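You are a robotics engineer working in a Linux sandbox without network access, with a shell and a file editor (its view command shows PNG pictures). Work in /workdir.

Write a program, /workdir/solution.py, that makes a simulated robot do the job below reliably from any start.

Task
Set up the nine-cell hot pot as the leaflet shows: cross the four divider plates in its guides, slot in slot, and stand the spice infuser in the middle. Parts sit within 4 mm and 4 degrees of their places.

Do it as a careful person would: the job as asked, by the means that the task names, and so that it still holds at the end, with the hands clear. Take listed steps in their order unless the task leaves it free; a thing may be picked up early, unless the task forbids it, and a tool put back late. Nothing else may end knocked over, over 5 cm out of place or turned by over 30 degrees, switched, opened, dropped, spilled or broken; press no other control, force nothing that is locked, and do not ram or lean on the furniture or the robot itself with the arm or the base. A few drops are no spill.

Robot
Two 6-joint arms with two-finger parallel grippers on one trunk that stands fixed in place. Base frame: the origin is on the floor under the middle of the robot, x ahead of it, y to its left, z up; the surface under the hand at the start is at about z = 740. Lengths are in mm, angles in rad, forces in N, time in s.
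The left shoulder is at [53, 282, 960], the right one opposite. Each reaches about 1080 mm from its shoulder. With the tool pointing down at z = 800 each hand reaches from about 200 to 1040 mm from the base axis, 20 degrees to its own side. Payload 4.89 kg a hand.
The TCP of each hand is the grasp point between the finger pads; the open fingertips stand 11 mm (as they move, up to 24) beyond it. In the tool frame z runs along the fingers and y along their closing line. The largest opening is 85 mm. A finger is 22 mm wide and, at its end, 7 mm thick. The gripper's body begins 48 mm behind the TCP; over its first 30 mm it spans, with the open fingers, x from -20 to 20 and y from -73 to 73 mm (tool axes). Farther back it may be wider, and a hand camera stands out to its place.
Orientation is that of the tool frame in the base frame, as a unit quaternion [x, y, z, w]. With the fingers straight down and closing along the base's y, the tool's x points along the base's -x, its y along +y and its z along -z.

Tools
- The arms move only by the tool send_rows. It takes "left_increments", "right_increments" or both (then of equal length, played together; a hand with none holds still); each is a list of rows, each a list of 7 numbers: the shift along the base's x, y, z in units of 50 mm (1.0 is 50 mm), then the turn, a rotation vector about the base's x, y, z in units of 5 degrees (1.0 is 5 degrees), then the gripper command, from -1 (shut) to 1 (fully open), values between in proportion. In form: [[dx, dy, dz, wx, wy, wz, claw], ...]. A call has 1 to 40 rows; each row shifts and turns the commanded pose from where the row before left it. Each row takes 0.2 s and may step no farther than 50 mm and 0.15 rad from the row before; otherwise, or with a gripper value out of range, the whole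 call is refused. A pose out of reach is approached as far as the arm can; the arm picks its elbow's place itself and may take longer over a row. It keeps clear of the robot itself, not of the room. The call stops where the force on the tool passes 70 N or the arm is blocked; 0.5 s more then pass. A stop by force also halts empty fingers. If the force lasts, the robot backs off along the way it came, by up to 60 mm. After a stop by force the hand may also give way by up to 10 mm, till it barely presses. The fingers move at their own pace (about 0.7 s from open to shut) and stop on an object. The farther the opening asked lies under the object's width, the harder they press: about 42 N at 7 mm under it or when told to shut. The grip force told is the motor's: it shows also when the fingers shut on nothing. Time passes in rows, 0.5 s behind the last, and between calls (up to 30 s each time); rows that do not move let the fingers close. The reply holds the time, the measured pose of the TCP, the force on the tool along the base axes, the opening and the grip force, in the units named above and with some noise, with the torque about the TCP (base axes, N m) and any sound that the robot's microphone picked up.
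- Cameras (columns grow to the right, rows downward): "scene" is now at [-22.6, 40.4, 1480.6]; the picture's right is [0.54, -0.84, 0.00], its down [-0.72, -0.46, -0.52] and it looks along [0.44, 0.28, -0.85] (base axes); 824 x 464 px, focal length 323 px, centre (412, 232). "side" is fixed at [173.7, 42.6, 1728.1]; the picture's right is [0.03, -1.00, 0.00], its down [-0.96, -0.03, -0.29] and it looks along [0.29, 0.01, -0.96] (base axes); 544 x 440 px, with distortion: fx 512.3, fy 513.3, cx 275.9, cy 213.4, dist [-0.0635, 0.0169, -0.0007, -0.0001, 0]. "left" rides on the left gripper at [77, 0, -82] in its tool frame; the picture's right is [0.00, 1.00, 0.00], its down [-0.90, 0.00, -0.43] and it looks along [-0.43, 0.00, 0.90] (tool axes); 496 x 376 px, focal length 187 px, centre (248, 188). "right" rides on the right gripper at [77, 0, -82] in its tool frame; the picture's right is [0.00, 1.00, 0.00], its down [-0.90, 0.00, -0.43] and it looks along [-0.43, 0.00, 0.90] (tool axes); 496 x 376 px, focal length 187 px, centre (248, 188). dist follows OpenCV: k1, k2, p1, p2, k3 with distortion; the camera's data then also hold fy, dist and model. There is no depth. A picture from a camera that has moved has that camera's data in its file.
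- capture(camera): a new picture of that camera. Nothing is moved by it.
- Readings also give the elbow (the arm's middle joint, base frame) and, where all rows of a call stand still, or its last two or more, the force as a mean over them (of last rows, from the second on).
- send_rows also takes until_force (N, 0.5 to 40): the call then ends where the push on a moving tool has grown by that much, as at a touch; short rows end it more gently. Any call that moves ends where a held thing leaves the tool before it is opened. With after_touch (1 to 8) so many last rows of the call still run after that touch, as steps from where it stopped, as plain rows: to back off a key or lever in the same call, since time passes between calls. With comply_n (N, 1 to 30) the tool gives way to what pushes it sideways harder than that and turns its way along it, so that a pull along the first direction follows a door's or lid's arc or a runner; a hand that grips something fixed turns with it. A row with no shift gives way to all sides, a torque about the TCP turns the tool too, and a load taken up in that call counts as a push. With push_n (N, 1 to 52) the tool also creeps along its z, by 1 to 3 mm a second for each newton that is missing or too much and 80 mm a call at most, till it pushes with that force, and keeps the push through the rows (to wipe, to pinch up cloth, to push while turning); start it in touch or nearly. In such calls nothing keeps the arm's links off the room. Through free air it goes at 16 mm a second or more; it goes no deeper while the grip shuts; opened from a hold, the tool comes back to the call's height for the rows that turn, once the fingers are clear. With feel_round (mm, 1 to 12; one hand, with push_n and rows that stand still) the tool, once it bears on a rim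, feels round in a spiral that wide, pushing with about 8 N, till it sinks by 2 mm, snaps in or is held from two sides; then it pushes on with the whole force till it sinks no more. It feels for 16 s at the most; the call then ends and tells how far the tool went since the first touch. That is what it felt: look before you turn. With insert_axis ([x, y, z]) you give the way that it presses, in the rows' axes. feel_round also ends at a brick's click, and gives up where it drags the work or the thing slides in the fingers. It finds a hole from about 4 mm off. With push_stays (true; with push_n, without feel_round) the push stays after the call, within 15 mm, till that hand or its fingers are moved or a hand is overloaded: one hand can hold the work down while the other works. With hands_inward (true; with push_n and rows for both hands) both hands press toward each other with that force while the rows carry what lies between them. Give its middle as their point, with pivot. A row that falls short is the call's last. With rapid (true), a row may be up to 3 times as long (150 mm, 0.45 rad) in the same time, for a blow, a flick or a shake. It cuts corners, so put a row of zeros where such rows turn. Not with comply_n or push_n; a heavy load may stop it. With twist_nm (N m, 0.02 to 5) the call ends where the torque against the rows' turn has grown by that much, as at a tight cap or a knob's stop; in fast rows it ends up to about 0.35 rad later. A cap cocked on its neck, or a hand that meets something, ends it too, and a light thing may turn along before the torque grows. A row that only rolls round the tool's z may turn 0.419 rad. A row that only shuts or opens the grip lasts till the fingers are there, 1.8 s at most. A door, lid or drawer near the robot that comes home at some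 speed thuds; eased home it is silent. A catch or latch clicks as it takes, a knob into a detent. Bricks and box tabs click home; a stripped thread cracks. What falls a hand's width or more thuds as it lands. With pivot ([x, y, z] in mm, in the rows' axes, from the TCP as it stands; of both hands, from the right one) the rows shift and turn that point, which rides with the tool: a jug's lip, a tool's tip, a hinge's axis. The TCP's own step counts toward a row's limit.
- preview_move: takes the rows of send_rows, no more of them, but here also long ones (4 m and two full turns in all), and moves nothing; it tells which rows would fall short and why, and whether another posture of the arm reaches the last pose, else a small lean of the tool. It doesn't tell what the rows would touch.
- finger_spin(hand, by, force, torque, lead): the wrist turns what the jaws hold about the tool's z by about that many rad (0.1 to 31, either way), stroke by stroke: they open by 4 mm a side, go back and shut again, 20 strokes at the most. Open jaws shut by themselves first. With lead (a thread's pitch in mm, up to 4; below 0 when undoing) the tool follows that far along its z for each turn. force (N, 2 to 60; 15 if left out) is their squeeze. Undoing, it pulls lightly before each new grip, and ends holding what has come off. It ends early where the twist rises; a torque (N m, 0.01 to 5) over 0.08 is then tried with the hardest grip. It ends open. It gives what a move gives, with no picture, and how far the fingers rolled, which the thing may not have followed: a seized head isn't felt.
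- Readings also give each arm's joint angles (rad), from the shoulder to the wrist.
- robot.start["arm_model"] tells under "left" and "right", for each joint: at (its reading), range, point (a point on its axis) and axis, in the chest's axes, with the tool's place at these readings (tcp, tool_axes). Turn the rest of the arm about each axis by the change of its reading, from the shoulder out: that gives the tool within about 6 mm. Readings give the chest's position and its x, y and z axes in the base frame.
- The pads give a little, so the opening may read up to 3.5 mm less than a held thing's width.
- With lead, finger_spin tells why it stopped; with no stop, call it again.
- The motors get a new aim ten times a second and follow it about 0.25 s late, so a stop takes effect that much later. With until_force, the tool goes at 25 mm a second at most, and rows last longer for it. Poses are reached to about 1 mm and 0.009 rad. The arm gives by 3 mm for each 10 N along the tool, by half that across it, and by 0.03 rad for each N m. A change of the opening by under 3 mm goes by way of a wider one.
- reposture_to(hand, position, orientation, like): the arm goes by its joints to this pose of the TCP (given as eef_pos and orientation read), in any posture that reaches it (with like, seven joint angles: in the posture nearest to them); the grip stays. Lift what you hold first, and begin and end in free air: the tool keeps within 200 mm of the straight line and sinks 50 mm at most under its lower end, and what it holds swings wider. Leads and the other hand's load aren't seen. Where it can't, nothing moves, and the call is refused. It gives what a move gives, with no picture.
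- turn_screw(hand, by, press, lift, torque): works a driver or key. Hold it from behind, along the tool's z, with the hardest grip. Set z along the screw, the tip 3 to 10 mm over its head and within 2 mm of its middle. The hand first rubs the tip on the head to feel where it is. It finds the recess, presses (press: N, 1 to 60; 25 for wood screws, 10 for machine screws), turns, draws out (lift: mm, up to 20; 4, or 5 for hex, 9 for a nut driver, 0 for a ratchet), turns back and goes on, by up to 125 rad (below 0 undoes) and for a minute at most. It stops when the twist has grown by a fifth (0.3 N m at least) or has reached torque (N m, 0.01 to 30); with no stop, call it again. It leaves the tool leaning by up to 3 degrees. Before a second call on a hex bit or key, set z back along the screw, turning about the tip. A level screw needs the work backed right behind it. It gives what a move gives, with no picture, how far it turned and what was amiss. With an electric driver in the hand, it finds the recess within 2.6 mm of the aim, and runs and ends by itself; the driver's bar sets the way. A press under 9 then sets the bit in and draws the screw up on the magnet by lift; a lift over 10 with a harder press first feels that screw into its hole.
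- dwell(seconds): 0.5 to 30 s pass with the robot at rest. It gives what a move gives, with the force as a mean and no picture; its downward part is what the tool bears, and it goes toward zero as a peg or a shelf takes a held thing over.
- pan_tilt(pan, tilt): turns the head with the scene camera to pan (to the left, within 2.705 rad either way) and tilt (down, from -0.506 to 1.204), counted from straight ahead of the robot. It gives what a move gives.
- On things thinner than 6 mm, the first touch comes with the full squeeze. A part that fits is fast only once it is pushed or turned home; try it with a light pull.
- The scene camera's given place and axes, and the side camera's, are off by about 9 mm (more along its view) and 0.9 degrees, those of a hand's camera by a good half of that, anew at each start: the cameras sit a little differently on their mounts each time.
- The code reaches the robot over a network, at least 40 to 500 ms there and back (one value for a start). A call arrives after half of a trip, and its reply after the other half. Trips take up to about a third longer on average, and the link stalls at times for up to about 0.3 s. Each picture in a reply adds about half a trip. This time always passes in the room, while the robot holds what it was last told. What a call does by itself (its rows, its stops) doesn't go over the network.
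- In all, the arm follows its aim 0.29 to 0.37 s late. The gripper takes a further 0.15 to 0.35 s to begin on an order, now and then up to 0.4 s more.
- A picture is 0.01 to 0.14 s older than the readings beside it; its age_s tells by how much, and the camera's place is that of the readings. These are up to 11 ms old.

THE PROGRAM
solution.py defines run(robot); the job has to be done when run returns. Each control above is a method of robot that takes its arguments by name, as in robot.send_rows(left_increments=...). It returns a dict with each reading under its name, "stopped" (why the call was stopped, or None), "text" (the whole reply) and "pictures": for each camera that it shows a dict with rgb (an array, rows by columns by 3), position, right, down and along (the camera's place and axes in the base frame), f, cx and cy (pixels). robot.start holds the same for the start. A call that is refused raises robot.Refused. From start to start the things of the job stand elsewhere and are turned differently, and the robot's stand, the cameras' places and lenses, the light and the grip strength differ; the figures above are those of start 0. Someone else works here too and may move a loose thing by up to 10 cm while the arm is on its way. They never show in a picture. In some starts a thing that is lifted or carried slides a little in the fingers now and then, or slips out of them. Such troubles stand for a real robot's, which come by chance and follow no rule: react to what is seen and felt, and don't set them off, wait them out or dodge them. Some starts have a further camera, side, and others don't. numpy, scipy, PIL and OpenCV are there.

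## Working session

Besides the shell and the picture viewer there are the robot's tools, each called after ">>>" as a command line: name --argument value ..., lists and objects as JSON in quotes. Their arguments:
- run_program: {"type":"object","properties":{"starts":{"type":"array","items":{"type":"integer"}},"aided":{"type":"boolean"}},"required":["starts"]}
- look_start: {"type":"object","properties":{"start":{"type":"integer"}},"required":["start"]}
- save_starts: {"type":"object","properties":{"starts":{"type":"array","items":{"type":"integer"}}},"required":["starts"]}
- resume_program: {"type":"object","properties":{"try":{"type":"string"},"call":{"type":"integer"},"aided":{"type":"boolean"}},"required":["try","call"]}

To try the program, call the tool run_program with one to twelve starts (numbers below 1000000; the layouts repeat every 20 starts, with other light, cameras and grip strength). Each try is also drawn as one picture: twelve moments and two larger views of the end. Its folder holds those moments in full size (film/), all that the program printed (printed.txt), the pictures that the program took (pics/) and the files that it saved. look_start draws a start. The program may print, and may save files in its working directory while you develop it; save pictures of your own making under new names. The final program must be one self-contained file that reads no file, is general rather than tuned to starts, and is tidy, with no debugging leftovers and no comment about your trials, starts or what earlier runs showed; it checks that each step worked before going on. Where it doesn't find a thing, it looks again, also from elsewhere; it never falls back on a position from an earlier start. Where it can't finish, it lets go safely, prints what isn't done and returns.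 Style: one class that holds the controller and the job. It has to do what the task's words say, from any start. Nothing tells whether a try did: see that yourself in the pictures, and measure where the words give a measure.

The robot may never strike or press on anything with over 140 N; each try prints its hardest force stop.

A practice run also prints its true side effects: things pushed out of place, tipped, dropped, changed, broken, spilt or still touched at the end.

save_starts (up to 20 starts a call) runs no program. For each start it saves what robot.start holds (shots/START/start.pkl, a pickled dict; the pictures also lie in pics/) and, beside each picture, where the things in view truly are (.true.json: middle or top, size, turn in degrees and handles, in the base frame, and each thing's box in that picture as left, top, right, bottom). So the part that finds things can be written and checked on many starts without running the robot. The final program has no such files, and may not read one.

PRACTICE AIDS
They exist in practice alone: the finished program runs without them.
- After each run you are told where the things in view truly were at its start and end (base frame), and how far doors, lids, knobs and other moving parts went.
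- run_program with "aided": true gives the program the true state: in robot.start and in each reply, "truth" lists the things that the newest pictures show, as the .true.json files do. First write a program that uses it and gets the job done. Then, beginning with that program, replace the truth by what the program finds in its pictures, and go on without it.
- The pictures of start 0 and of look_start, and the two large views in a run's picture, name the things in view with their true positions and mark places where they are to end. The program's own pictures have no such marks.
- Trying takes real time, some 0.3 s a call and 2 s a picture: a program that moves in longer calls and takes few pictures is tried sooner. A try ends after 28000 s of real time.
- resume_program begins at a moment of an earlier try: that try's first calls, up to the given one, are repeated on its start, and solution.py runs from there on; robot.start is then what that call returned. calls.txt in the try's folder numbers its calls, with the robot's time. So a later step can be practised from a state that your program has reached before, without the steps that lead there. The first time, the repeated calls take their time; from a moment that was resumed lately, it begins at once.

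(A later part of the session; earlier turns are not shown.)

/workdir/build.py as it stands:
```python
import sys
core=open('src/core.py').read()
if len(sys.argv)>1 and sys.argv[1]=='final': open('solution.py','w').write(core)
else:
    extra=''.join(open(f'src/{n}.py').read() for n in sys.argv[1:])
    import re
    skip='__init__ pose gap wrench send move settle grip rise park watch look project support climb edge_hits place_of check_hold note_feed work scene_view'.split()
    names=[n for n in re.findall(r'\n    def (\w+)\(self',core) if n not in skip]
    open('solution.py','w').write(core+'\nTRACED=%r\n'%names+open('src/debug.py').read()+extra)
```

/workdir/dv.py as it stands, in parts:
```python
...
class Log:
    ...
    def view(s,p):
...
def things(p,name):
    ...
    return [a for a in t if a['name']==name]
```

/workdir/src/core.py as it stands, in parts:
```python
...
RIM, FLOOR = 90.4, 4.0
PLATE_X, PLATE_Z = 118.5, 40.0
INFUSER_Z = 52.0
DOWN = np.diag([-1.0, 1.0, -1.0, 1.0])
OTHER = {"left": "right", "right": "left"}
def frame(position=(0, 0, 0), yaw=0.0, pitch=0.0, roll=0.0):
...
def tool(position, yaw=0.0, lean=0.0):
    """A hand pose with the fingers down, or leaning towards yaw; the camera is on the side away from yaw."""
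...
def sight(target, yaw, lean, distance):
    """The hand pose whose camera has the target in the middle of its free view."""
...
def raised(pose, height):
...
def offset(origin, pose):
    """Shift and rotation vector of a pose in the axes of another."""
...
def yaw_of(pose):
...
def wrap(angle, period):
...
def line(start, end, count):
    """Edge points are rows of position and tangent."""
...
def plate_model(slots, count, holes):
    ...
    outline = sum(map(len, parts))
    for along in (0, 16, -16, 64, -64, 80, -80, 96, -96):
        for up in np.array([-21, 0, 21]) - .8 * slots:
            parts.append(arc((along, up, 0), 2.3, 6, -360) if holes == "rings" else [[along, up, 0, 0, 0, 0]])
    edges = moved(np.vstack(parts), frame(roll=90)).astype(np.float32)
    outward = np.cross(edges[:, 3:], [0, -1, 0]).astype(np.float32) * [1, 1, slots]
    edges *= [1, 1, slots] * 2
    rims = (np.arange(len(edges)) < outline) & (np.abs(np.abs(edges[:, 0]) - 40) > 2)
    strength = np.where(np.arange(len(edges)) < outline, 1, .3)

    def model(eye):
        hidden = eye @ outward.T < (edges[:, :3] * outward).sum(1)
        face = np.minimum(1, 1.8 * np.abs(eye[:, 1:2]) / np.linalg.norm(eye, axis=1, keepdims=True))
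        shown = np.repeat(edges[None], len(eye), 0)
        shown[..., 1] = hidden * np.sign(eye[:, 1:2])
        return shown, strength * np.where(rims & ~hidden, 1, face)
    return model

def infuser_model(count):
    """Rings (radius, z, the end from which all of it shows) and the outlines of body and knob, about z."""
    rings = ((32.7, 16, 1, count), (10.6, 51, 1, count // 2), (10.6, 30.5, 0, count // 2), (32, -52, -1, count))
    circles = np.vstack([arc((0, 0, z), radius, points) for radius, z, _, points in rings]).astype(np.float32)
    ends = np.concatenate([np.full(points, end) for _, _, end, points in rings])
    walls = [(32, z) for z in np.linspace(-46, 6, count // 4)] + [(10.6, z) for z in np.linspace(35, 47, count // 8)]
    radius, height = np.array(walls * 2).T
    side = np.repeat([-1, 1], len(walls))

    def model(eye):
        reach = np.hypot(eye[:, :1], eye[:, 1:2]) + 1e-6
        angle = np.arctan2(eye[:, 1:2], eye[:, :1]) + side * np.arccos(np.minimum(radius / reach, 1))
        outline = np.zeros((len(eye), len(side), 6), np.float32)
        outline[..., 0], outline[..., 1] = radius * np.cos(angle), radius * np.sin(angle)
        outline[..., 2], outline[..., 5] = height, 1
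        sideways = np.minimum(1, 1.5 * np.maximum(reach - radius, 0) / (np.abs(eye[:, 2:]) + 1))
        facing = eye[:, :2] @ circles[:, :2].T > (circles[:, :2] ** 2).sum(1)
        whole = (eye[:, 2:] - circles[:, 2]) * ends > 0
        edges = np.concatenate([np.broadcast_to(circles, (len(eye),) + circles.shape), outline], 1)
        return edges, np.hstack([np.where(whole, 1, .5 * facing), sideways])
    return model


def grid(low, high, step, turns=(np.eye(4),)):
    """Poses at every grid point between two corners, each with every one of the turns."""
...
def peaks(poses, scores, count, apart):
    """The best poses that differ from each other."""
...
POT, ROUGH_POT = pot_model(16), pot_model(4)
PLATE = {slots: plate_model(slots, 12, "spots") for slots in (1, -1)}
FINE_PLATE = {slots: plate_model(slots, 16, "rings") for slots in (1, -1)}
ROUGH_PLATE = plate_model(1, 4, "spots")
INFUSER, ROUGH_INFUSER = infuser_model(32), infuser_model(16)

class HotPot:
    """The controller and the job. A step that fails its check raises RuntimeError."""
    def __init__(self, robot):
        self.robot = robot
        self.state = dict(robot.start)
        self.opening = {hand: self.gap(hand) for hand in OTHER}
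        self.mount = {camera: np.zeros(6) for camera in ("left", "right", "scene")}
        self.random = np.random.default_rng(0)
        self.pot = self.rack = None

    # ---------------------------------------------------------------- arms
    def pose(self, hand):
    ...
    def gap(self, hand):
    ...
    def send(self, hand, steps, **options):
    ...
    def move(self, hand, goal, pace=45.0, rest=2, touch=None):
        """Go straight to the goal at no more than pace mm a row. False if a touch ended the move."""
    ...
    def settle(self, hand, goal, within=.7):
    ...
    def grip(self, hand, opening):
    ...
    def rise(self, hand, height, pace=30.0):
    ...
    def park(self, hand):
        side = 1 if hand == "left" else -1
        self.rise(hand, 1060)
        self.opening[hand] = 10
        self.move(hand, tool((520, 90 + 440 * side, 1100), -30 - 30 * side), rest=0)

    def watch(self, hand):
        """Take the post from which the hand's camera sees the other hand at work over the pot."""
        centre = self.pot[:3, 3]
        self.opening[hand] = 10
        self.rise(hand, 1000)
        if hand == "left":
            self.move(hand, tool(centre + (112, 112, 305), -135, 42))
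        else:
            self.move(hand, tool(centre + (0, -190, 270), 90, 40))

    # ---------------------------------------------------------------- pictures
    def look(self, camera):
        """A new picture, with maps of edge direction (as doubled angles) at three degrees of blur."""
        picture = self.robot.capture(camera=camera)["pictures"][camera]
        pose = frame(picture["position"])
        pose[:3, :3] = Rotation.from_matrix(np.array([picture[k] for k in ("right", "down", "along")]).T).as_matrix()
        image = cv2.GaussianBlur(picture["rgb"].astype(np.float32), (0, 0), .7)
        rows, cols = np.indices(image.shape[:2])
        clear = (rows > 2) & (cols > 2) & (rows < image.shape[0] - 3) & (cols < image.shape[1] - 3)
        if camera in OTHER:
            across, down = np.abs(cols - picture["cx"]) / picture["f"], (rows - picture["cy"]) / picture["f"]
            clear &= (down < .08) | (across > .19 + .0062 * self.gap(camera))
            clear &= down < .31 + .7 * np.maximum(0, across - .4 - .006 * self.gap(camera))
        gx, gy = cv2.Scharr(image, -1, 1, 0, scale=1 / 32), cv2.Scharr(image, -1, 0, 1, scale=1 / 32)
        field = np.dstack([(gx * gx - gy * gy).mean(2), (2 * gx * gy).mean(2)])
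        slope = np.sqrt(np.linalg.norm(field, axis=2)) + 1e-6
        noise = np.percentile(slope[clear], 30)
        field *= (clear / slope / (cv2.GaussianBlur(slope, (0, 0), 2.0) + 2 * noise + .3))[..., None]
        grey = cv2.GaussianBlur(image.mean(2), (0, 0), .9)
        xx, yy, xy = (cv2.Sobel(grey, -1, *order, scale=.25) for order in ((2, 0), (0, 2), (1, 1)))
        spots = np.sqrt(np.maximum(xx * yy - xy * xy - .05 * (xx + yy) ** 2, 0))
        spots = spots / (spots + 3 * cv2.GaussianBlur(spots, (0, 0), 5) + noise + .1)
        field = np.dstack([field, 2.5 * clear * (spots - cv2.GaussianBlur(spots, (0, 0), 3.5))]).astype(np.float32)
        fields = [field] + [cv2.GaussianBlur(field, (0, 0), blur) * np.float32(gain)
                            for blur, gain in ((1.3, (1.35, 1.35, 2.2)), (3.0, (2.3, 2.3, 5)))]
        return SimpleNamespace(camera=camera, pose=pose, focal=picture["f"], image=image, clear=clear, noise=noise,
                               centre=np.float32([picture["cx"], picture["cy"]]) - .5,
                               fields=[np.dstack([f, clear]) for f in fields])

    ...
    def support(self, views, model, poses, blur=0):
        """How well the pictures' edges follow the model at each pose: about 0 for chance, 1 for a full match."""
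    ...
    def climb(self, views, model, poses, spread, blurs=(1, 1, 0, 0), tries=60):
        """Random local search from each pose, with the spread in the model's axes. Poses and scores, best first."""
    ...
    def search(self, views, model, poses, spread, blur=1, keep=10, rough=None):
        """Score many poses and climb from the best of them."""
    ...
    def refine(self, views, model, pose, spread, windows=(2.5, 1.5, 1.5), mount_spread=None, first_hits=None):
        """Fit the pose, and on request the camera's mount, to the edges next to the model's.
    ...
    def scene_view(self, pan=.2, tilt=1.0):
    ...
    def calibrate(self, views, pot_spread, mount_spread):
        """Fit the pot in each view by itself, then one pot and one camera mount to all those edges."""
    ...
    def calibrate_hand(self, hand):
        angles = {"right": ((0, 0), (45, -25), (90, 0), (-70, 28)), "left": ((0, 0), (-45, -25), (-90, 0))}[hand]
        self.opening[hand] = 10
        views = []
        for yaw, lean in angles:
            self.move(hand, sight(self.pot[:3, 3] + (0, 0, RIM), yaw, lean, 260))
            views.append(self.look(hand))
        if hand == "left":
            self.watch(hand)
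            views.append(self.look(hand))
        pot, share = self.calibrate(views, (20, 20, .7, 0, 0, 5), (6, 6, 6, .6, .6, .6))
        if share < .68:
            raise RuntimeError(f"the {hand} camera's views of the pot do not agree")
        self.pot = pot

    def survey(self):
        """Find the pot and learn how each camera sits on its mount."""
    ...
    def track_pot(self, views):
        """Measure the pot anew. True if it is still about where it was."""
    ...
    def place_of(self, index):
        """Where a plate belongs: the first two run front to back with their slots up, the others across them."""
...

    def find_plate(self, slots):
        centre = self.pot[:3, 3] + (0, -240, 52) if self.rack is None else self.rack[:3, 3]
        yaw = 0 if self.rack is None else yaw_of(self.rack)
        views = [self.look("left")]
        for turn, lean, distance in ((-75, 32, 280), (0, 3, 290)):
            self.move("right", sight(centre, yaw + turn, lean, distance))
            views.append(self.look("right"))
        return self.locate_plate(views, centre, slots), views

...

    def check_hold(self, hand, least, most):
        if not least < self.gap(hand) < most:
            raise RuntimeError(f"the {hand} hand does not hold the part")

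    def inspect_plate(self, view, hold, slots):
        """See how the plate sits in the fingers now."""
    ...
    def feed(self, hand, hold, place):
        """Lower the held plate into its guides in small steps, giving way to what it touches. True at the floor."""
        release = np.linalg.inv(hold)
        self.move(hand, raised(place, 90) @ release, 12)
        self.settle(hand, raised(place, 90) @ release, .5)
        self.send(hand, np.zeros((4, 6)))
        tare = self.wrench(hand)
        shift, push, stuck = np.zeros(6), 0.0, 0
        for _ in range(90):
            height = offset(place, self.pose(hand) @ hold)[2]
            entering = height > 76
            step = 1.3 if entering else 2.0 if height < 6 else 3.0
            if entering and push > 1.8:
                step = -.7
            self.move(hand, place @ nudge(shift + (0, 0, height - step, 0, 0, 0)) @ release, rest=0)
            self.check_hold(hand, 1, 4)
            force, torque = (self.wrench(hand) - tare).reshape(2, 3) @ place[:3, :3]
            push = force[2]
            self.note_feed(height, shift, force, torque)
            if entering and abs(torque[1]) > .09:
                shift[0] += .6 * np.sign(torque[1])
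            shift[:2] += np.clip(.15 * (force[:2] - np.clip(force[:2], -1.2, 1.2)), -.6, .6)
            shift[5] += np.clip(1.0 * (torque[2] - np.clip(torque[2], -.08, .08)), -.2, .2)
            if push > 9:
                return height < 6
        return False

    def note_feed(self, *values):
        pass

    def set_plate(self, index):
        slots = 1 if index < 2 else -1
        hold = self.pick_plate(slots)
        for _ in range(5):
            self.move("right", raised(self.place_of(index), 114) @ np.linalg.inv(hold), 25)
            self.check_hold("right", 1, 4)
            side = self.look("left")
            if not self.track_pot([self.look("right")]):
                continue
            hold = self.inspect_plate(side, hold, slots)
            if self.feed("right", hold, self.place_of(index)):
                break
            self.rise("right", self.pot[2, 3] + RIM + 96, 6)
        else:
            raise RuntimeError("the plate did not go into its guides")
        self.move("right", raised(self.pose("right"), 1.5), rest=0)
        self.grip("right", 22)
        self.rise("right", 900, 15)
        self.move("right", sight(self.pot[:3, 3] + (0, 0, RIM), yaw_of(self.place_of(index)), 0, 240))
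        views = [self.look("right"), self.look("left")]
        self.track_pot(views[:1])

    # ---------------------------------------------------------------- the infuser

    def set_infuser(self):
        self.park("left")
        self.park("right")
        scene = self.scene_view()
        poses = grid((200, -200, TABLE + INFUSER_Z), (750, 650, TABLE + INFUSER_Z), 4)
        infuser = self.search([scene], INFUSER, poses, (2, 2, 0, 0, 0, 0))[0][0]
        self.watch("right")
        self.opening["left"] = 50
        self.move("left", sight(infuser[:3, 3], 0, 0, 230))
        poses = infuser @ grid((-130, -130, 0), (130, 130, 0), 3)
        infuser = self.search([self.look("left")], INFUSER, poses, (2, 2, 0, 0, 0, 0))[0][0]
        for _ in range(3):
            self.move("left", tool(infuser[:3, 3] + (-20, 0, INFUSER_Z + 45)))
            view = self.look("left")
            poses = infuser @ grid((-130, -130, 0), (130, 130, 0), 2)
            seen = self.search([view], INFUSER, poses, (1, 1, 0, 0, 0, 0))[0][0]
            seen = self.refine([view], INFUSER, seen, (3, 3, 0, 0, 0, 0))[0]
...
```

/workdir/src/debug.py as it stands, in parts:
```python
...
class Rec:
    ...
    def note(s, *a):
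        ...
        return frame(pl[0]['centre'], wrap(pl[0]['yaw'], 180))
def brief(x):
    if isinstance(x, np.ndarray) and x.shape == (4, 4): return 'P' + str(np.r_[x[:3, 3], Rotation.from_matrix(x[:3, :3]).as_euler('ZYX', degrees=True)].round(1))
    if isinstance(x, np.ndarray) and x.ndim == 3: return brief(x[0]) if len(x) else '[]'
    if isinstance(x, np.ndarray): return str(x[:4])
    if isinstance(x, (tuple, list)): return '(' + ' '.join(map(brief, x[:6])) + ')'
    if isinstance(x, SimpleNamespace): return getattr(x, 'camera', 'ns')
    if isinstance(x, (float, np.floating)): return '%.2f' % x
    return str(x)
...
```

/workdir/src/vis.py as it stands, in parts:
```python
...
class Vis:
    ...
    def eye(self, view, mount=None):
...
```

```bash
cd /workdir && python - <<'EOF'
s=open('src/core.py').read()
s=s.replace("""        shown[..., 1] = hidden * np.sign(eye[:, 1:2])
""","""        shown[..., 1] = np.where(hidden, 1, faces) * np.sign(eye[:, 1:2]) * edges[:, 3:].any(1)
""")
s=s.replace("""    strength = np.where(""","""    faces = 1 - 2 * (np.arange(len(edges)) % 2)
    strength = np.where(""")
open('src/core.py','w').write(s)
EOF
cat > t14.py <<'EOF'
from dv import *
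def recal(L):
    J=L.job; J.pot=L.pics[3].pot
    for cam in ('left','right'):
        V=[L.view(p) for p in L.pics if p.cam==cam and 'calib' in p.tag]
        pot,sh=J.calibrate(V,(20,20,.7,0,0,5),(6,6,6,.6,.6,.6)); print(cam,pot[:3,3],round(yaw_of(pot),2),round(sh,2),J.mount[cam],end=' | ')
    J.pot=pot; print()
if __name__=='__main__':
  for n in (13,14,15,16):
    L=Log(f'008_start{n}'); J=L.job; recal(L)
    F=[p for p in L.pics if 'find_plate' in p.tag]; N=[p for p in L.pics if p.tag.endswith('pick_plate')]
    S=[p for p in L.pics if p.tag.endswith('set_plate')]
    for k in range(4):
        V=[L.view(p) for p in F[3*k+1:3*k+3]]; T=things(V[1].pic,'divider plate'); near=L.view(N[k])
        t=min(T,key=lambda t:np.linalg.norm(np.array(t['centre'])-near.pic.state['right_eef_pos'])); slots=1 if k<2 else -1
        tr=frame(t['centre'],wrap(t['yaw'],180))
        P,sc=J.search(V,PLATE[slots],tr@grid((-6,-6,0),(6,6,0),2),(2,1,0,1,0,.4))
        a,sa=J.refine(V,FINE_PLATE[slots],P[0],(2,2,.5,1.5,.3,1))
        b,sb=J.refine(V+[near],FINE_PLATE[slots],a,(2,2,.5,1.5,.3,1))
        print(n,k,offset(tr,P[0])[:2],offset(tr,a).round(1),round(sa,2),offset(tr,b).round(1),round(sb,2),t['tilt'],'near %.2f'%J.support([near],PLATE[slots],b[None])[0],end=' || ')
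        side,own=L.view(S[4*k]),L.view(S[4*k+1]); hand=J.pose('right')
        t=min(things(side.pic,'divider plate'),key=lambda t:np.linalg.norm(t['centre']-hand[:3,3]))
        h=J.inspect_plate(side,frame((0,0,28))@DOWN,slots); p=hand@h
        print(((p[:3,3]-t['centre'])@p[:3,:3]).round(1),offset(DOWN,h)[4].round(1),end=' ')
        pot,sh=J.refine([own],POT,J.pot,(3,3,0,0,0,1)); print(offset(J.pot,pot)[[0,1,5]],round(sh,2))
EOF
python t14.py
```

```text
left [438.84 257.09 739.11] 0.56 0.82 [-0.61  4.59 -3.15  0.63  0.11 -0.35] | right [438.68 258.21 739.95] 0.17 0.85 [-7.02  1.35 -0.36 -0.77 -0.35  0.31] | 
13 0 [ 1.31 -0.39] [ 0.6 -0.8  0.6  1.9 -0.  -0.6] 0.71 [ 0.6 -0.7  1.   1.9 -0.  -0.6] 0.74 2 near 0.18 || [ 1.1 -0.2  1.7] 0.4 [-0.23 -0.31 -0.02] 0.84
13 1 [ 0.18 -2.11] [ 0.5 -1.6  0.5  3.1 -0.  -0.5] 0.66 [ 0.5 -1.4  0.9  3.2  0.  -0.5] 0.69 2 near 0.09 || [1.9 0.3 1. ] 0.3 [ 0.38  0.07 -0.06] 0.75
13 2 [ 0.84 -1.23] [ 0.8 -0.7  0.4  1.6 -0.  -0.6] 0.7 [ 0.7 -0.6  0.7  1.8 -0.1 -0.6] 0.73 178 near 0.18 || [-1.5  0.3 -0. ] 0.5 [0.05 0.19 0.03] 0.74
13 3 [ 1.38 -1.58] [ 1.  -0.7  0.4  1.9 -0.  -0.6] 0.69 [ 1.  -0.5  0.7  1.9 -0.  -0.7] 0.71 178 near 0.18 || [-1.2 -0.3 -0.2] -0.2 [ 0.16  0.49 -0.03] 0.74
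left [383.49 242.71 739.02] -5.03 0.81 [ 6.41  1.04 -9.84 -0.1   0.14 -0.09] | right [382.26 243.04 740.03] -5.27 0.83 [-5.39 -5.26  2.19  0.22 -0.26 -0.21] | 
14 0 [-0.16  0.06] [-0.7  0.   0.1  1.9 -0.   0.4] 0.73 [-0.7  0.   0.2  2.  -0.1  0.4] 0.73 2 near 0.16 || [2.3 0.5 1. ] 0.5 [-0.27  0.03 -0.03] 0.8
14 1 [-0.4  -0.53] [-0.5  0.2  0.5  2.1  0.  -0.5] 0.66 [-0.6  0.3  0.9  2.1  0.1 -0.5] 0.69 2 near 0.16 || [ 1.7  0.4 -0.3] 0.3 [-0.19  0.11 -0.  ] 0.75
14 2 [ 0.42 -0.17] [-0.1  0.3  0.5  2.2 -0.1 -0.4] 0.69 [-0.   0.4  0.9  2.3 -0.1 -0.5] 0.68 178 near 0.17 || [-1.2  0.1 -0.9] -0.1 [-0.12 -0.21  0.03] 0.75
14 3 [-0.72 -0.41] [-0.7  0.2  0.3  2.  -0.  -0.5] 0.71 [-0.8  0.3  0.5  2.1 -0.1 -0.4] 0.72 178 near 0.14 || [-1.   0.1 -1.3] -0.7 [-0.25  0.04 -0.01] 0.76
left [386.91 189.45 739.14] -8.27 0.82 [ 2.58 -3.71  1.09 -0.47  0.36 -0.06] | right [386.63 188.46 740.09] -8.6 0.84 [-1.94 -2.45 -1.13  0.07 -0.19  0.07] | 
15 0 [-0.5  -0.78] [-1.3 -1.   0.1  1.4 -0.1 -0.5] 0.58 [-1.3 -1.1  0.2  1.6 -0.2 -0.4] 0.59 2 near 0.17 || [-1.   0.3 -0.3] 0.1 [-0.3  -0.13 -0.  ] 0.81
15 1 [-0.28 -1.53] [-0.4 -0.7  0.5  2.  -0.1 -0.6] 0.6 [-0.4 -0.5  0.9  1.9 -0.2 -0.6] 0.63 2 near 0.16 || [-0.5 -0.6 -0.6] 0.4 [ 0.14 -0.4  -0.11] 0.74
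15 2 [-0.89 -2.17] [-0.9 -1.4  0.5  3.8 -0.  -0.4] 0.55 [-0.9 -1.3  0.8  4.1 -0.  -0.5] 0.59 178 near 0.11 || [1.5 0.2 1.1] -0.0 [-0.    0.1   0.01] 0.75
15 3 [-0.85 -0.42] [-0.9 -0.7  0.3  2.4 -0.  -0.5] 0.65 [-0.9 -0.7  0.4  2.2 -0.1 -0.6] 0.66 177 near 0.18 || [2.2 0.2 1. ] 0.2 [ 0.38  0.45 -0.01] 0.71
left [446.38 175.9  739.11] 5.87 0.88 [ -0.66  -2.44 -11.55  -0.35   0.04   0.1 ] | right [446.61 174.67 740.46] 5.47 0.87 [-2.57 -1.12 -1.54 -0.19  0.19  0.57] | 
16 0 [ 0.83 -0.68] [ 0.3 -1.3  0.3  1.7 -0.1  0.2] 0.69 [ 0.3 -1.3  0.6  1.9 -0.1  0.2] 0.73 2 near 0.20 || [-1.3 -0.3 -1.5] 0.5 [-0.35 -0.02 -0.02] 0.78
16 1 [-0.47 -1.02] [-0.1 -0.3  0.6  2.   0.   0.2] 0.66 [-0.1 -0.1  1.1  2.   0.1  0.2] 0.68 2 near 0.17 || [-1.7 -0.2 -1.4] -0.2 [ 0.   -0.04 -0.07] 0.8
16 2 [0.06 0.4 ] [-0.4 -0.2  0.3  1.8 -0.1  0. ] 0.68 [-0.4 -0.2  0.6  2.  -0.1  0. ] 0.7 178 near 0.18 || [ 0.9 -0.2  1.1] -0.4 [-0.02 -0.43  0.  ] 0.79
16 3 [-0.15 -1.57] [-0.7 -0.8  0.5  2.1 -0.  -0.2] 0.63 [-0.7 -0.7  0.9  2.1 -0.  -0.2] 0.65 178 near 0.17 || [1.5 0.4 1.3] -0.6 [ 0.16 -0.   -0.05] 0.83
```

```bash
cd /workdir && cat > t15.py <<'EOF'
from t14 import *
def top(count):
    e=np.vstack([line((a,y,40),(b,y,40),count) for a,b in ((-108,-48),(-32,32),(48,108)) for y in (-1,1)])
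    return lambda eye:(e,np.ones(len(e)))
TOP=top(6)
for n in (13,14,15,16):
    L=Log(f'008_start{n}'); J=L.job; recal(L)
    S=[p for p in L.pics if p.tag.endswith('set_plate')]
    for k in range(4):
        V=[L.view(S[4*k+2]),L.view(S[4*k+3])]; out=[]
        for i in range(4):
            pl=J.place_of(i); sl=1 if i<2 else -1
            P,sc=J.search(V,PLATE[sl],pl@grid((-2,-1,-2),(2,1,14),1),(1,.3,1,.3,.5,.2),keep=4)
            q,sh=J.refine(V,TOP,pl,(0,1,3,0,1,.3),(2,1.5))
            out.append('%s%.2f z%.1f p%.1f|%.2f %.2f z%.1f'%('*' if i<=k else ' ',sc[0],offset(pl,P[0])[2],offset(pl,P[0])[4],J.support(V,TOP,q[None])[0],sh,offset(pl,q)[2]))
        print(n,k,*out,sep='   ')
EOF
python t15.py | grep -v left
```

```text
13   0   *0.60 z0.2 p-0.1|0.92 0.57 z0.4    0.13 z-1.2 p1.2|0.23 0.23 z-0.9    0.15 z5.3 p-0.8|0.30 0.28 z1.0    0.10 z3.3 p0.7|-0.02 0.14 z0.2
13   1   *0.61 z-0.6 p-0.4|0.93 0.52 z0.5   *0.67 z-1.8 p-0.1|0.92 0.67 z-0.4    0.11 z3.9 p-1.0|0.18 0.22 z0.9    0.08 z1.2 p1.4|-0.09 0.15 z0.3
13   2   *0.54 z-0.4 p-0.6|0.94 0.57 z0.7   *0.44 z-2.4 p0.1|0.82 0.74 z-0.7   *0.43 z-1.4 p-0.1|0.84 0.60 z2.0    0.11 z15.3 p-0.4|-0.12 0.19 z-0.2
13   3   *0.43 z-1.2 p-0.7|0.91 0.49 z0.3   *0.42 z0.0 p-0.0|0.83 0.67 z-0.6   *0.45 z-1.5 p-0.4|0.84 0.63 z2.5   *0.47 z-1.8 p0.8|0.82 0.57 z-0.3
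14   0   *0.56 z-0.5 p0.2|0.97 0.59 z-0.8    0.09 z-4.7 p1.0|0.27 0.36 z-1.4    0.10 z-0.6 p-1.3|0.11 0.17 z2.0    0.05 z3.3 p0.1|-0.04 0.10 z-0.7
14   1   *0.57 z-0.8 p0.3|0.94 0.57 z-0.6   *0.56 z-2.9 p0.0|0.75 0.54 z-1.4    0.10 z2.1 p2.0|0.02 0.15 z0.0    0.06 z2.3 p-0.6|-0.09 0.09 z0.0
14   2   *0.52 z-2.2 p0.1|0.92 0.54 z-0.9   *0.49 z-3.5 p0.2|0.74 0.70 z-1.6   *0.39 z-1.0 p-0.7|0.92 0.60 z1.4    0.09 z11.4 p-0.5|-0.09 0.13 z-0.0
14   3   *0.49 z-1.6 p-0.3|0.95 0.52 z-0.4   *0.45 z-3.4 p-0.4|0.76 0.72 z-1.8   *0.34 z-0.5 p-0.4|0.99 0.64 z1.8   *0.41 z-2.2 p0.6|0.83 0.60 z0.2
15   0   *0.67 z-2.7 p0.6|0.94 0.49 z-1.6    0.08 z8.7 p1.4|-0.01 0.17 z0.3    0.16 z8.4 p0.4|0.24 0.26 z1.6    0.04 z11.2 p1.0|-0.15 0.05 z0.9
15   1   *0.63 z-2.3 p1.0|0.91 0.52 z-1.6   *0.63 z-1.7 p0.3|0.87 0.71 z2.1    0.13 z11.4 p-0.4|0.19 0.18 z0.2    0.05 z10.4 p0.6|-0.10 0.08 z-0.4
15   2   *0.53 z-3.1 p0.4|0.80 0.50 z-0.3   *0.54 z-1.1 p-0.9|0.73 0.60 z1.6   *0.41 z-0.8 p-0.2|0.80 0.55 z1.5    0.08 z9.0 p0.2|-0.04 0.11 z0.4
15   3   *0.47 z-3.0 p-0.1|0.85 0.53 z-0.4   *0.46 z-1.8 p-0.7|0.73 0.64 z1.6   *0.37 z3.1 p-0.1|0.81 0.46 z-0.3   *0.30 z0.0 p0.5|0.83 0.52 z-1.5
16   0   *0.52 z-2.8 p0.4|0.82 0.70 z-1.3    0.10 z2.4 p1.1|0.16 0.26 z0.5    0.12 z1.1 p1.7|0.24 0.19 z-2.4    0.12 z-3.4 p1.0|0.02 0.07 z-0.4
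16   1   *0.54 z-2.9 p0.4|0.79 0.52 z-0.5   *0.55 z-3.7 p0.5|0.92 0.58 z1.8    0.11 z-1.7 p-0.0|0.10 0.09 z-0.4    0.07 z9.8 p1.0|-0.06 0.08 z-0.4
16   2   *0.43 z-3.4 p0.8|0.94 0.61 z-1.3   *0.39 z-1.0 p1.0|0.87 0.72 z0.5   *0.50 z-2.1 p-0.2|0.89 0.61 z1.8    0.11 z11.8 p0.5|-0.01 0.14 z0.7
16   3   *0.36 z-2.9 p-0.5|0.94 0.60 z-1.4   *0.35 z-2.4 p0.1|0.89 0.74 z0.8   *0.46 z-2.3 p-0.8|0.93 0.65 z2.0   *0.44 z-1.6 p-0.1|0.79 0.64 z0.4
```

```bash
cd /workdir && cat > t16.py <<'EOF'
from dv import *
def slot(s):
    e=np.vstack([line((x+d,0,3*s),(x+d,0,37*s),8) for x in (-40,40) for d in (-1.6,1.6)])
    def model(eye):
        return e,np.minimum(1,1.8*np.abs(eye[:,1:2])/np.linalg.norm(eye,axis=1,keepdims=True))*np.ones(len(e))
    return model
SL={s:slot(s) for s in (1,-1)}
for n in (13,14,15,16):
    L=Log(f'008_start{n}'); J=L.job
    F=[p for p in L.pics if 'find_plate' in p.tag]; S=[p for p in L.pics if p.tag.endswith('set_plate')]
    for k in range(4):
        V=[L.view(p) for p in F[3*k:3*k+3]]; T=[t for t in things(V[1].pic,'divider plate') if t['centre'][2]>789]; out=[]
        for t in T:
            a,sa=J.refine(V[1:],FINE_PLATE[1],frame(t['centre'],wrap(t['yaw'],180),0,2),(2,2,.5,1.5,.3,1))
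            out.append('ud'[t['tilt']>90]+' %.2f/%.2f (%.2f/%.2f)'%tuple(J.support(W,SL[s],a[None])[0] for W in (V[1:],V) for s in (1,-1)))
        side=L.view(S[4*k]); p=J.pose('right')@J.inspect_plate(side,frame((0,0,28))@DOWN,1)
        print(n,k,'hand %.2f/%.2f'%tuple(J.support([side],SL[s],p[None])[0] for s in (1,-1)),*out,sep='   ')
EOF
python t16.py
```

```text
13   0   hand 0.24/-0.00   u 0.79/-0.04 (0.83/-0.22)   u 0.77/-0.28 (0.44/-0.15)   d -0.14/-0.09 (-0.19/-0.12)   d -0.19/0.01 (-0.27/-0.12)
13   1   hand 0.54/0.10   u 0.90/0.09 (0.83/0.04)   d -0.09/0.21 (-0.05/0.18)   d -0.21/0.06 (-0.28/0.01)
13   2   hand 0.13/0.45   d 0.24/0.89 (0.14/0.72)   d -0.21/-0.02 (-0.24/0.05)
13   3   hand 0.24/0.71   d 0.09/0.48 (0.03/0.46)
14   0   hand 0.16/-0.01   u 0.96/0.04 (0.92/-0.06)   u 0.42/0.25 (0.32/0.23)   d -0.09/0.08 (-0.14/0.19)   d -0.22/0.06 (-0.24/-0.09)
14   1   hand 0.31/0.19   u 0.91/0.06 (0.91/-0.04)   d -0.07/0.16 (0.07/0.19)   d -0.20/0.20 (-0.22/0.26)
14   2   hand 0.25/0.52   d 0.15/0.90 (0.12/0.72)   d -0.20/0.03 (-0.20/0.18)
14   3   hand 0.13/0.28   d 0.14/0.53 (0.04/0.69)
15   0   hand 0.20/0.06   u 0.86/-0.13 (0.90/-0.19)   u 0.29/-0.16 (0.16/-0.03)   d -0.15/-0.06 (-0.18/-0.09)   d -0.15/-0.16 (-0.26/-0.19)
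15   1   hand 0.40/0.02   u 0.83/0.06 (0.85/-0.07)   d -0.10/0.22 (-0.07/0.17)   d -0.18/0.15 (-0.27/0.10)
15   2   hand 0.16/0.49   d 0.18/0.53 (0.02/0.63)   d -0.20/-0.03 (-0.24/0.06)
15   3   hand 0.35/0.58   d 0.14/0.58 (-0.01/0.53)
16   0   hand 0.17/0.11   u 0.94/0.10 (0.93/0.03)   u 0.45/-0.16 (0.32/-0.02)   d -0.15/-0.13 (-0.18/-0.09)   d -0.15/-0.10 (-0.21/-0.14)
16   1   hand 0.57/0.12   u 0.87/0.06 (0.89/-0.04)   d -0.09/0.25 (-0.03/0.22)   d -0.18/0.01 (-0.25/0.03)
16   2   hand 0.26/0.36   d 0.21/0.86 (0.13/0.80)   d -0.23/0.03 (-0.25/0.10)
16   3   hand 0.24/0.74   d 0.16/0.46 (0.11/0.35)
```

```bash
cd /workdir && python - <<'EOF'
s=open('src/core.py').read()
s=s.replace('''def infuser_model(count):''','''def lines_model(lines, count):
    edges = np.vstack([line(start, end, count) for start, end in lines])
    return lambda eye: (edges, np.ones(len(edges)))


def infuser_model(count):''')
s=s.replace('''INFUSER, ROUGH_INFUSER''','''SLOTS = {slots: lines_model([((x, 0, 3 * slots), (x, 0, 37 * slots)) for x in (-41.6, -38.4, 38.4, 41.6)], 8)
         for slots in (1, -1)}
TOP_EDGE = lines_model([((x - 30, y, PLATE_Z), (x + 30, y, PLATE_Z)) for x in (-78, 0, 78) for y in (-1, 1)], 6)
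INFUSER, ROUGH_INFUSER''')
s=s.replace("""            clear &= (down < .08) | (across > .19 + .0062 * self.gap(camera))
            clear &= down < .31 + .7 * np.maximum(0, across - .4 - .006 * self.gap(camera))
""","""            gap = self.gap(camera)
            finger = (down > .08) & (across < .19 + .0062 * gap)
            link = down > .31 + .7 * np.maximum(0, across - .4 - .006 * gap)
            clear &= ~(finger | link) | ((across < .004 * gap - .02) & (down < .5))
""")
s=s.replace("self.pot = self.rack = None","self.pot = self.rack = None\n        self.source = {}")
s=s.replace('''        angles = {"right": ((0, 0), (45, -25), (90, 0), (-70, 28)), "left": ((0, 0), (-45, -25), (-90, 0))}[hand]
        self.opening[hand] = 10
        views = []
        for yaw, lean in angles:
            self.move(hand, sight(self.pot[:3, 3] + (0, 0, RIM), yaw, lean, 260))
            views.append(self.look(hand))
        if hand == "left":
            self.watch(hand)
            views.append(self.look(hand))
''','''        self.opening[hand] = 10
        views = []
        for yaw, lean, distance in ((90, 15, 350), (90, 0, 200), (0, 0, 200), (-90, 0, 200), (-90, 15, 350)):
            self.move(hand, sight(self.pot[:3, 3] + (0, 0, RIM), yaw, lean, distance))
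            views.append(self.look(hand))
''')
a=s.index("    def find_plate("); b=s.index("    def check_hold(")
s=s[:a]+'''    def overview(self, hand):
        """Look into the pot from above with this hand and from the side with the other one."""
        for _ in range(3):
            self.watch(OTHER[hand])
            self.rise(hand, 940)
            yaw = 90 * (yaw_of(self.pose(hand)) > 45)
            self.move(hand, sight(self.pot[:3, 3] + (0, 0, RIM), yaw, 0, 240))
            views = [self.look(hand), self.look(OTHER[hand])]
            if self.track_pot(views[:1]):
                return views
        raise RuntimeError("the pot does not stay put")

    def is_seated(self, views, index):
        place = self.place_of(index)
        plate = self.refine(views, TOP_EDGE, place, (0, 1, 3, 0, 1, .3), (2.5, 1.5))[0]
        return self.support(views, TOP_EDGE, plate[None])[0] > .55 and abs(offset(place, plate)[2]) < 4

    def find_plate(self, slots):
        centre = self.pot[:3, 3] + (0, -240, 52) if self.rack is None else self.rack[:3, 3]
        yaw = 0 if self.rack is None else yaw_of(self.rack)
        views = []
        for turn, lean, distance in ((0, 3, 290), (-75, 32, 280)):
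            self.move("right", sight(centre, yaw + turn, lean, distance))
            views.append(self.look("right"))
        plate = self.locate_plate(views, centre, slots)
        if plate is None:
            raise RuntimeError("no plate found")
        return plate, views

    def locate_plate(self, views, centre, slots):
        """The clearest plate that stands in the holder with its slots the wanted way up."""
        centre = np.r_[centre[:2], self.pot[2, 3] + 52]
        poses = grid(centre - (200, 180, 0), centre + (200, 160, 0), 4, [frame(yaw=a) for a in np.arange(-60, 60, 2.5)])
        poses = peaks(poses, self.support(views, ROUGH_PLATE, poses, 1), 150, 7)
        poses = self.climb(views, ROUGH_PLATE, poses, (2.5, 1.5, 0, 1, 0, .7), (1, 0), 20)[0]
        poses, scores = self.climb(views, PLATE[slots], poses[:60], (2, 1, 0, 1, 0, .4), (0, 0), 20)
        seen = []
        for pose in poses[scores > .3]:
            if all(abs(offset(other, pose)[1]) > 15 for other in seen):
                seen.append(pose)
                plate, share = self.refine(views, FINE_PLATE[slots], pose, (2, 2, .5, 1.5, .3, 1))
                right_way, wrong_way = (self.support(views, SLOTS[way], plate[None])[0] for way in (slots, -slots))
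                self.note("plate", plate, share, right_way, wrong_way, self.support(views, PLATE[slots], pose[None])[0])
                if share > .45 and right_way > wrong_way + .1:
                    return plate
        return None

    def pick_plate(self, slots):
        """Pinch a loose plate at the middle of its upper edge and lift it clear. Returns its pose in the hand."""
        self.opening["right"] = 22
        plate, views = self.find_plate(slots)
        self.rack = plate
        self.move("right", plate @ frame((-20, 0, PLATE_Z + 55)) @ DOWN)
        near = self.look("right")
        if self.refine([near], FINE_PLATE[slots], plate, (1, 1, 0, .5, 0, .3))[1] < .4:
            raise RuntimeError("the plate is no longer where it was seen")
        plate = self.refine(views + [near], FINE_PLATE[slots], plate, (2, 2, .5, 1.5, .3, 1))[0]
        hold = self.take("right", plate, plate @ frame((0, 0, PLATE_Z - 12)) @ DOWN, 42, (1, 4))
        self.move("right", self.pose("right") @ frame((0, 0, -35)), 8, rest=0)
        self.rise("right", self.pot[2, 3] + RIM + 96, 18)
        return frame((hold[0, 3], 0, hold[2, 3])) @ DOWN

    def take(self, hand, thing, grasp, run_in, widths):
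        """Run in along the fingers, ready to stop at a touch, and shut them. Returns the thing's pose in the hand."""
        self.move(hand, grasp @ frame((0, 0, -run_in)))
        if not self.move(hand, grasp, 5, touch=6):
            raise RuntimeError("the fingers met something on their way in")
        self.settle(hand, grasp)
        hold = np.linalg.inv(self.pose(hand)) @ thing
        self.source[hand] = grasp
        self.grip(hand, 0)
        self.check_hold(hand, *widths)
        return hold

    def let_go(self, hand):
        """Put down what the hand may still hold where it took it, and lift the hand clear."""
        if self.opening[hand] == 0:
            self.send(hand, np.zeros((2, 6)))
        if self.opening[hand] == 0 and self.gap(hand) > 1:
            source = self.source[hand]
            if np.linalg.norm(offset(source, self.pose(hand))[:2]) > 10:
                self.rise(hand, self.pot[2, 3] + RIM + 126, 10)
                self.move(hand, raised(source, self.pose(hand)[2, 3] - source[2, 3]), 25)
            self.move(hand, raised(source, -3), 4, touch=5)
        if self.opening[hand] == 0:
            self.grip(hand, self.gap(hand) + 20)
        self.rise(hand, 960, 15)

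'''+s[b:]
s=s.replace('''            self.note_feed(height, shift, force, torque)
''','''            self.note("feed %.1f" % height, shift[[0, 1, 5]], force.round(1), torque)
''').replace("def note_feed","def note").replace("return height < 6","return height < 20")
a=s.index("    def set_plate(")
s=s[:a]+'''    def set_plate(self, index):
        slots = 1 if index < 2 else -1
        hold = self.pick_plate(slots)
        for _ in range(6):
            self.move("right", raised(self.place_of(index), 114) @ np.linalg.inv(hold), 25)
            self.check_hold("right", 1, 4)
            if not self.track_pot([self.look("right")]):
                self.watch("left")
                continue
            hold = self.inspect_plate(self.look("left"), hold, slots)
            if self.feed("right", hold, self.place_of(index)):
                break
            self.move("right", raised(self.place_of(index), 100) @ np.linalg.inv(hold), 6)
        else:
            raise RuntimeError("the plate did not go into its guides")
        self.move("right", raised(self.pose("right"), 1.5), rest=0)
        self.grip("right", 22)
        self.rise("right", 900, 15)

    # ---------------------------------------------------------------- the infuser

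    def middle(self):
        return frame(self.pot[:3, 3] + (0, 0, FLOOR + INFUSER_Z))

    def standing_infuser(self, views, centre, reach, step):
        """The upright infuser within reach of a place, on the table or in the pot, or None."""
        centre = np.r_[centre[:2], self.pot[2, 3] + INFUSER_Z + 2]
        poses = grid(centre - (reach, reach, 0), centre + (reach, reach, 0), step)
        found, scores = self.search(views, INFUSER, poses, (2, 2, 0, 0, 0, 0), rough=ROUGH_INFUSER)
        infuser = found[0]
        in_pot = np.abs(offset(self.pot, infuser)[:2]).max() < 120
        infuser[2, 3] = self.pot[2, 3] + INFUSER_Z + FLOOR * in_pot
        return self.refine(views, INFUSER, infuser, (3, 3, 0, 0, 0, 0))[0] if scores[0] > .5 else None

    def find_infuser(self):
        self.park("left")
        self.park("right")
        infuser = self.standing_infuser([self.scene_view()], self.pot[:3, 3] + (0, 100, 0), 300, 4)
        if infuser is None:
            raise RuntimeError("the infuser was not found")
        self.watch("right")
        self.move("left", sight(infuser[:3, 3], 0, 0, 260))
        infuser = self.standing_infuser([self.look("left")], infuser[:3, 3], 130, 3)
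        if infuser is None:
            raise RuntimeError("the infuser was not found")
        return infuser

    def pick_infuser(self, infuser):
        """Take the infuser by its knob, after a last look from close by. Returns its pose in the hand."""
        self.opening["left"] = 50
        for _ in range(3):
            self.move("left", tool(infuser[:3, 3] + (-30, 0, INFUSER_Z + 45)))
            before, infuser = infuser, self.standing_infuser([self.look("left")], infuser[:3, 3], 120, 3)
            if infuser is None:
                break
            if np.abs(offset(before, infuser)[:2]).max() < 8:
                hold = self.take("left", infuser, tool(infuser[:3, 3] + (0, 0, INFUSER_Z - 2)), 30, (18, 25))
                return frame((hold[0, 3], 0, hold[2, 3])) @ DOWN
        raise RuntimeError("the infuser is no longer where it was seen")

    def set_infuser(self, infuser):
        """Stand the infuser in the middle cell; from within that cell it is only lifted a little."""
        hold = self.pick_infuser(self.find_infuser() if infuser is None else infuser)
        if infuser is None:
            self.rise("left", self.pot[2, 3] + RIM + 2 * INFUSER_Z + 22, 18)
            for _ in range(3):
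                self.move("left", raised(self.middle(), 108) @ np.linalg.inv(hold), 25)
                self.check_hold("left", 18, 25)
                views = [self.look("left"), self.look("right")]
                if self.track_pot(views[:1]):
                    break
                self.watch("right")
            poses = self.pose("left") @ hold @ grid((-9, 0, -15), (9, 0, 6), 3, [frame(pitch=a) for a in range(-12, 13, 2)])
            held = self.search(views, INFUSER, poses, (1.5, 0, 1.5, 0, 1, 0))[0][0]
            hold = np.linalg.inv(self.pose("left")) @ self.refine(views, INFUSER, held, (3, 0, 3, 0, 2, 0))[0]
            self.move("left", raised(self.middle(), 88) @ np.linalg.inv(hold), 12)
            self.settle("left", raised(self.middle(), 88) @ np.linalg.inv(hold))
            if not self.move("left", raised(self.middle(), 16) @ np.linalg.inv(hold), 5, touch=4):
                if offset(self.middle(), self.pose("left") @ hold)[2] > 25:
                    raise RuntimeError("the infuser did not enter the middle cell")
        else:
            self.move("left", raised(self.pose("left"), 6), 4)
        over = raised(self.middle(), offset(self.middle(), self.pose("left") @ hold)[2]) @ np.linalg.inv(hold)
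        self.settle("left", over, .5)
        self.move("left", raised(self.middle(), -8) @ np.linalg.inv(hold), 1.5, touch=3)
        self.check_hold("left", 18, 25)
        self.grip("left", 50)
        self.rise("left", 900, 15)

    # ---------------------------------------------------------------- the job

    def next_step(self):
        """See what is still missing and do the first of it. Returns what was missing."""
        if not self.surveyed:
            self.survey()
            self.surveyed = True
        views = self.overview("right" if self.missing[0] != "the infuser" else "left")
        plates = [index for index in range(4) if not self.is_seated(views, index)]
        infuser = self.standing_infuser(views, self.pot[:3, 3], 12, 2)
        centred = infuser is not None and np.linalg.norm(offset(self.middle(), infuser)[:2]) < 2.2
        self.missing = [f"plate {index + 1}" for index in plates] + ["the infuser"] * (not centred)
        if plates:
            self.watch("left")
            self.set_plate(plates[0])
        elif not centred:
            self.set_infuser(infuser)

    def work(self):
        self.surveyed = False
        self.missing = [f"plate {index + 1}" for index in range(4)] + ["the infuser"]
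        setbacks = 0
        for _ in range(14):
            try:
                self.next_step()
            except RuntimeError as setback:
                self.note("SETBACK", setback)
                setbacks += 1
                for hand in OTHER:
                    self.let_go(hand)
            if not self.missing or setbacks > 3:
                break
        print("Not done: " + ", ".join(self.missing) if self.missing else "The hot pot is set up.")


def run(robot):
    HotPot(robot).work()
'''
s=s.replace('''        centre = self.pot[:3, 3]
        self.opening[hand] = 10
        self.rise(hand, 1000)
        if hand == "left":
            self.move(hand, tool(centre + (112, 112, 305), -135, 42))
        else:
            self.move(hand, tool(centre + (0, -190, 270), 90, 40))
''','''        centre = self.pot[:3, 3]
        post = tool(centre + (112, 112, 305), -135, 42) if hand == "left" else tool(centre + (0, -190, 270), 90, 40)
        if np.abs(offset(post, self.pose(hand))).max() > 8:
            self.opening[hand] = 10
            self.rise(hand, 1000)
            self.move(hand, post)
''')
s=s.replace("skip='","skip='note ")
open('src/core.py','w').write(s)
d=open('src/debug.py').read()
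a=d.index("    def note_feed"); b=d.index("def brief")
d=d[:a]+'''    def note(self, *a):
        self.robot.note(*[brief(x) for x in a])
        if a[0] == 'SETBACK':
            print('SETBACK call', len(self.robot.calls), str(a[1])[:70])
            self.robot.note('TRUTH', [(t['name'][:3], t['centre'], t['yaw'], t['tilt']) for n in ('square pot', 'plate holder', 'divider plate', 'spice infuser') for t in self.robot.things(n)])
'''+d[b:]
open('src/debug.py','w').write(d)
b=open('build.py').read().replace("note_feed","note middle")
open('build.py','w').write(b)
EOF
python build.py && python -c "import solution"
```

```text
(no output)
```

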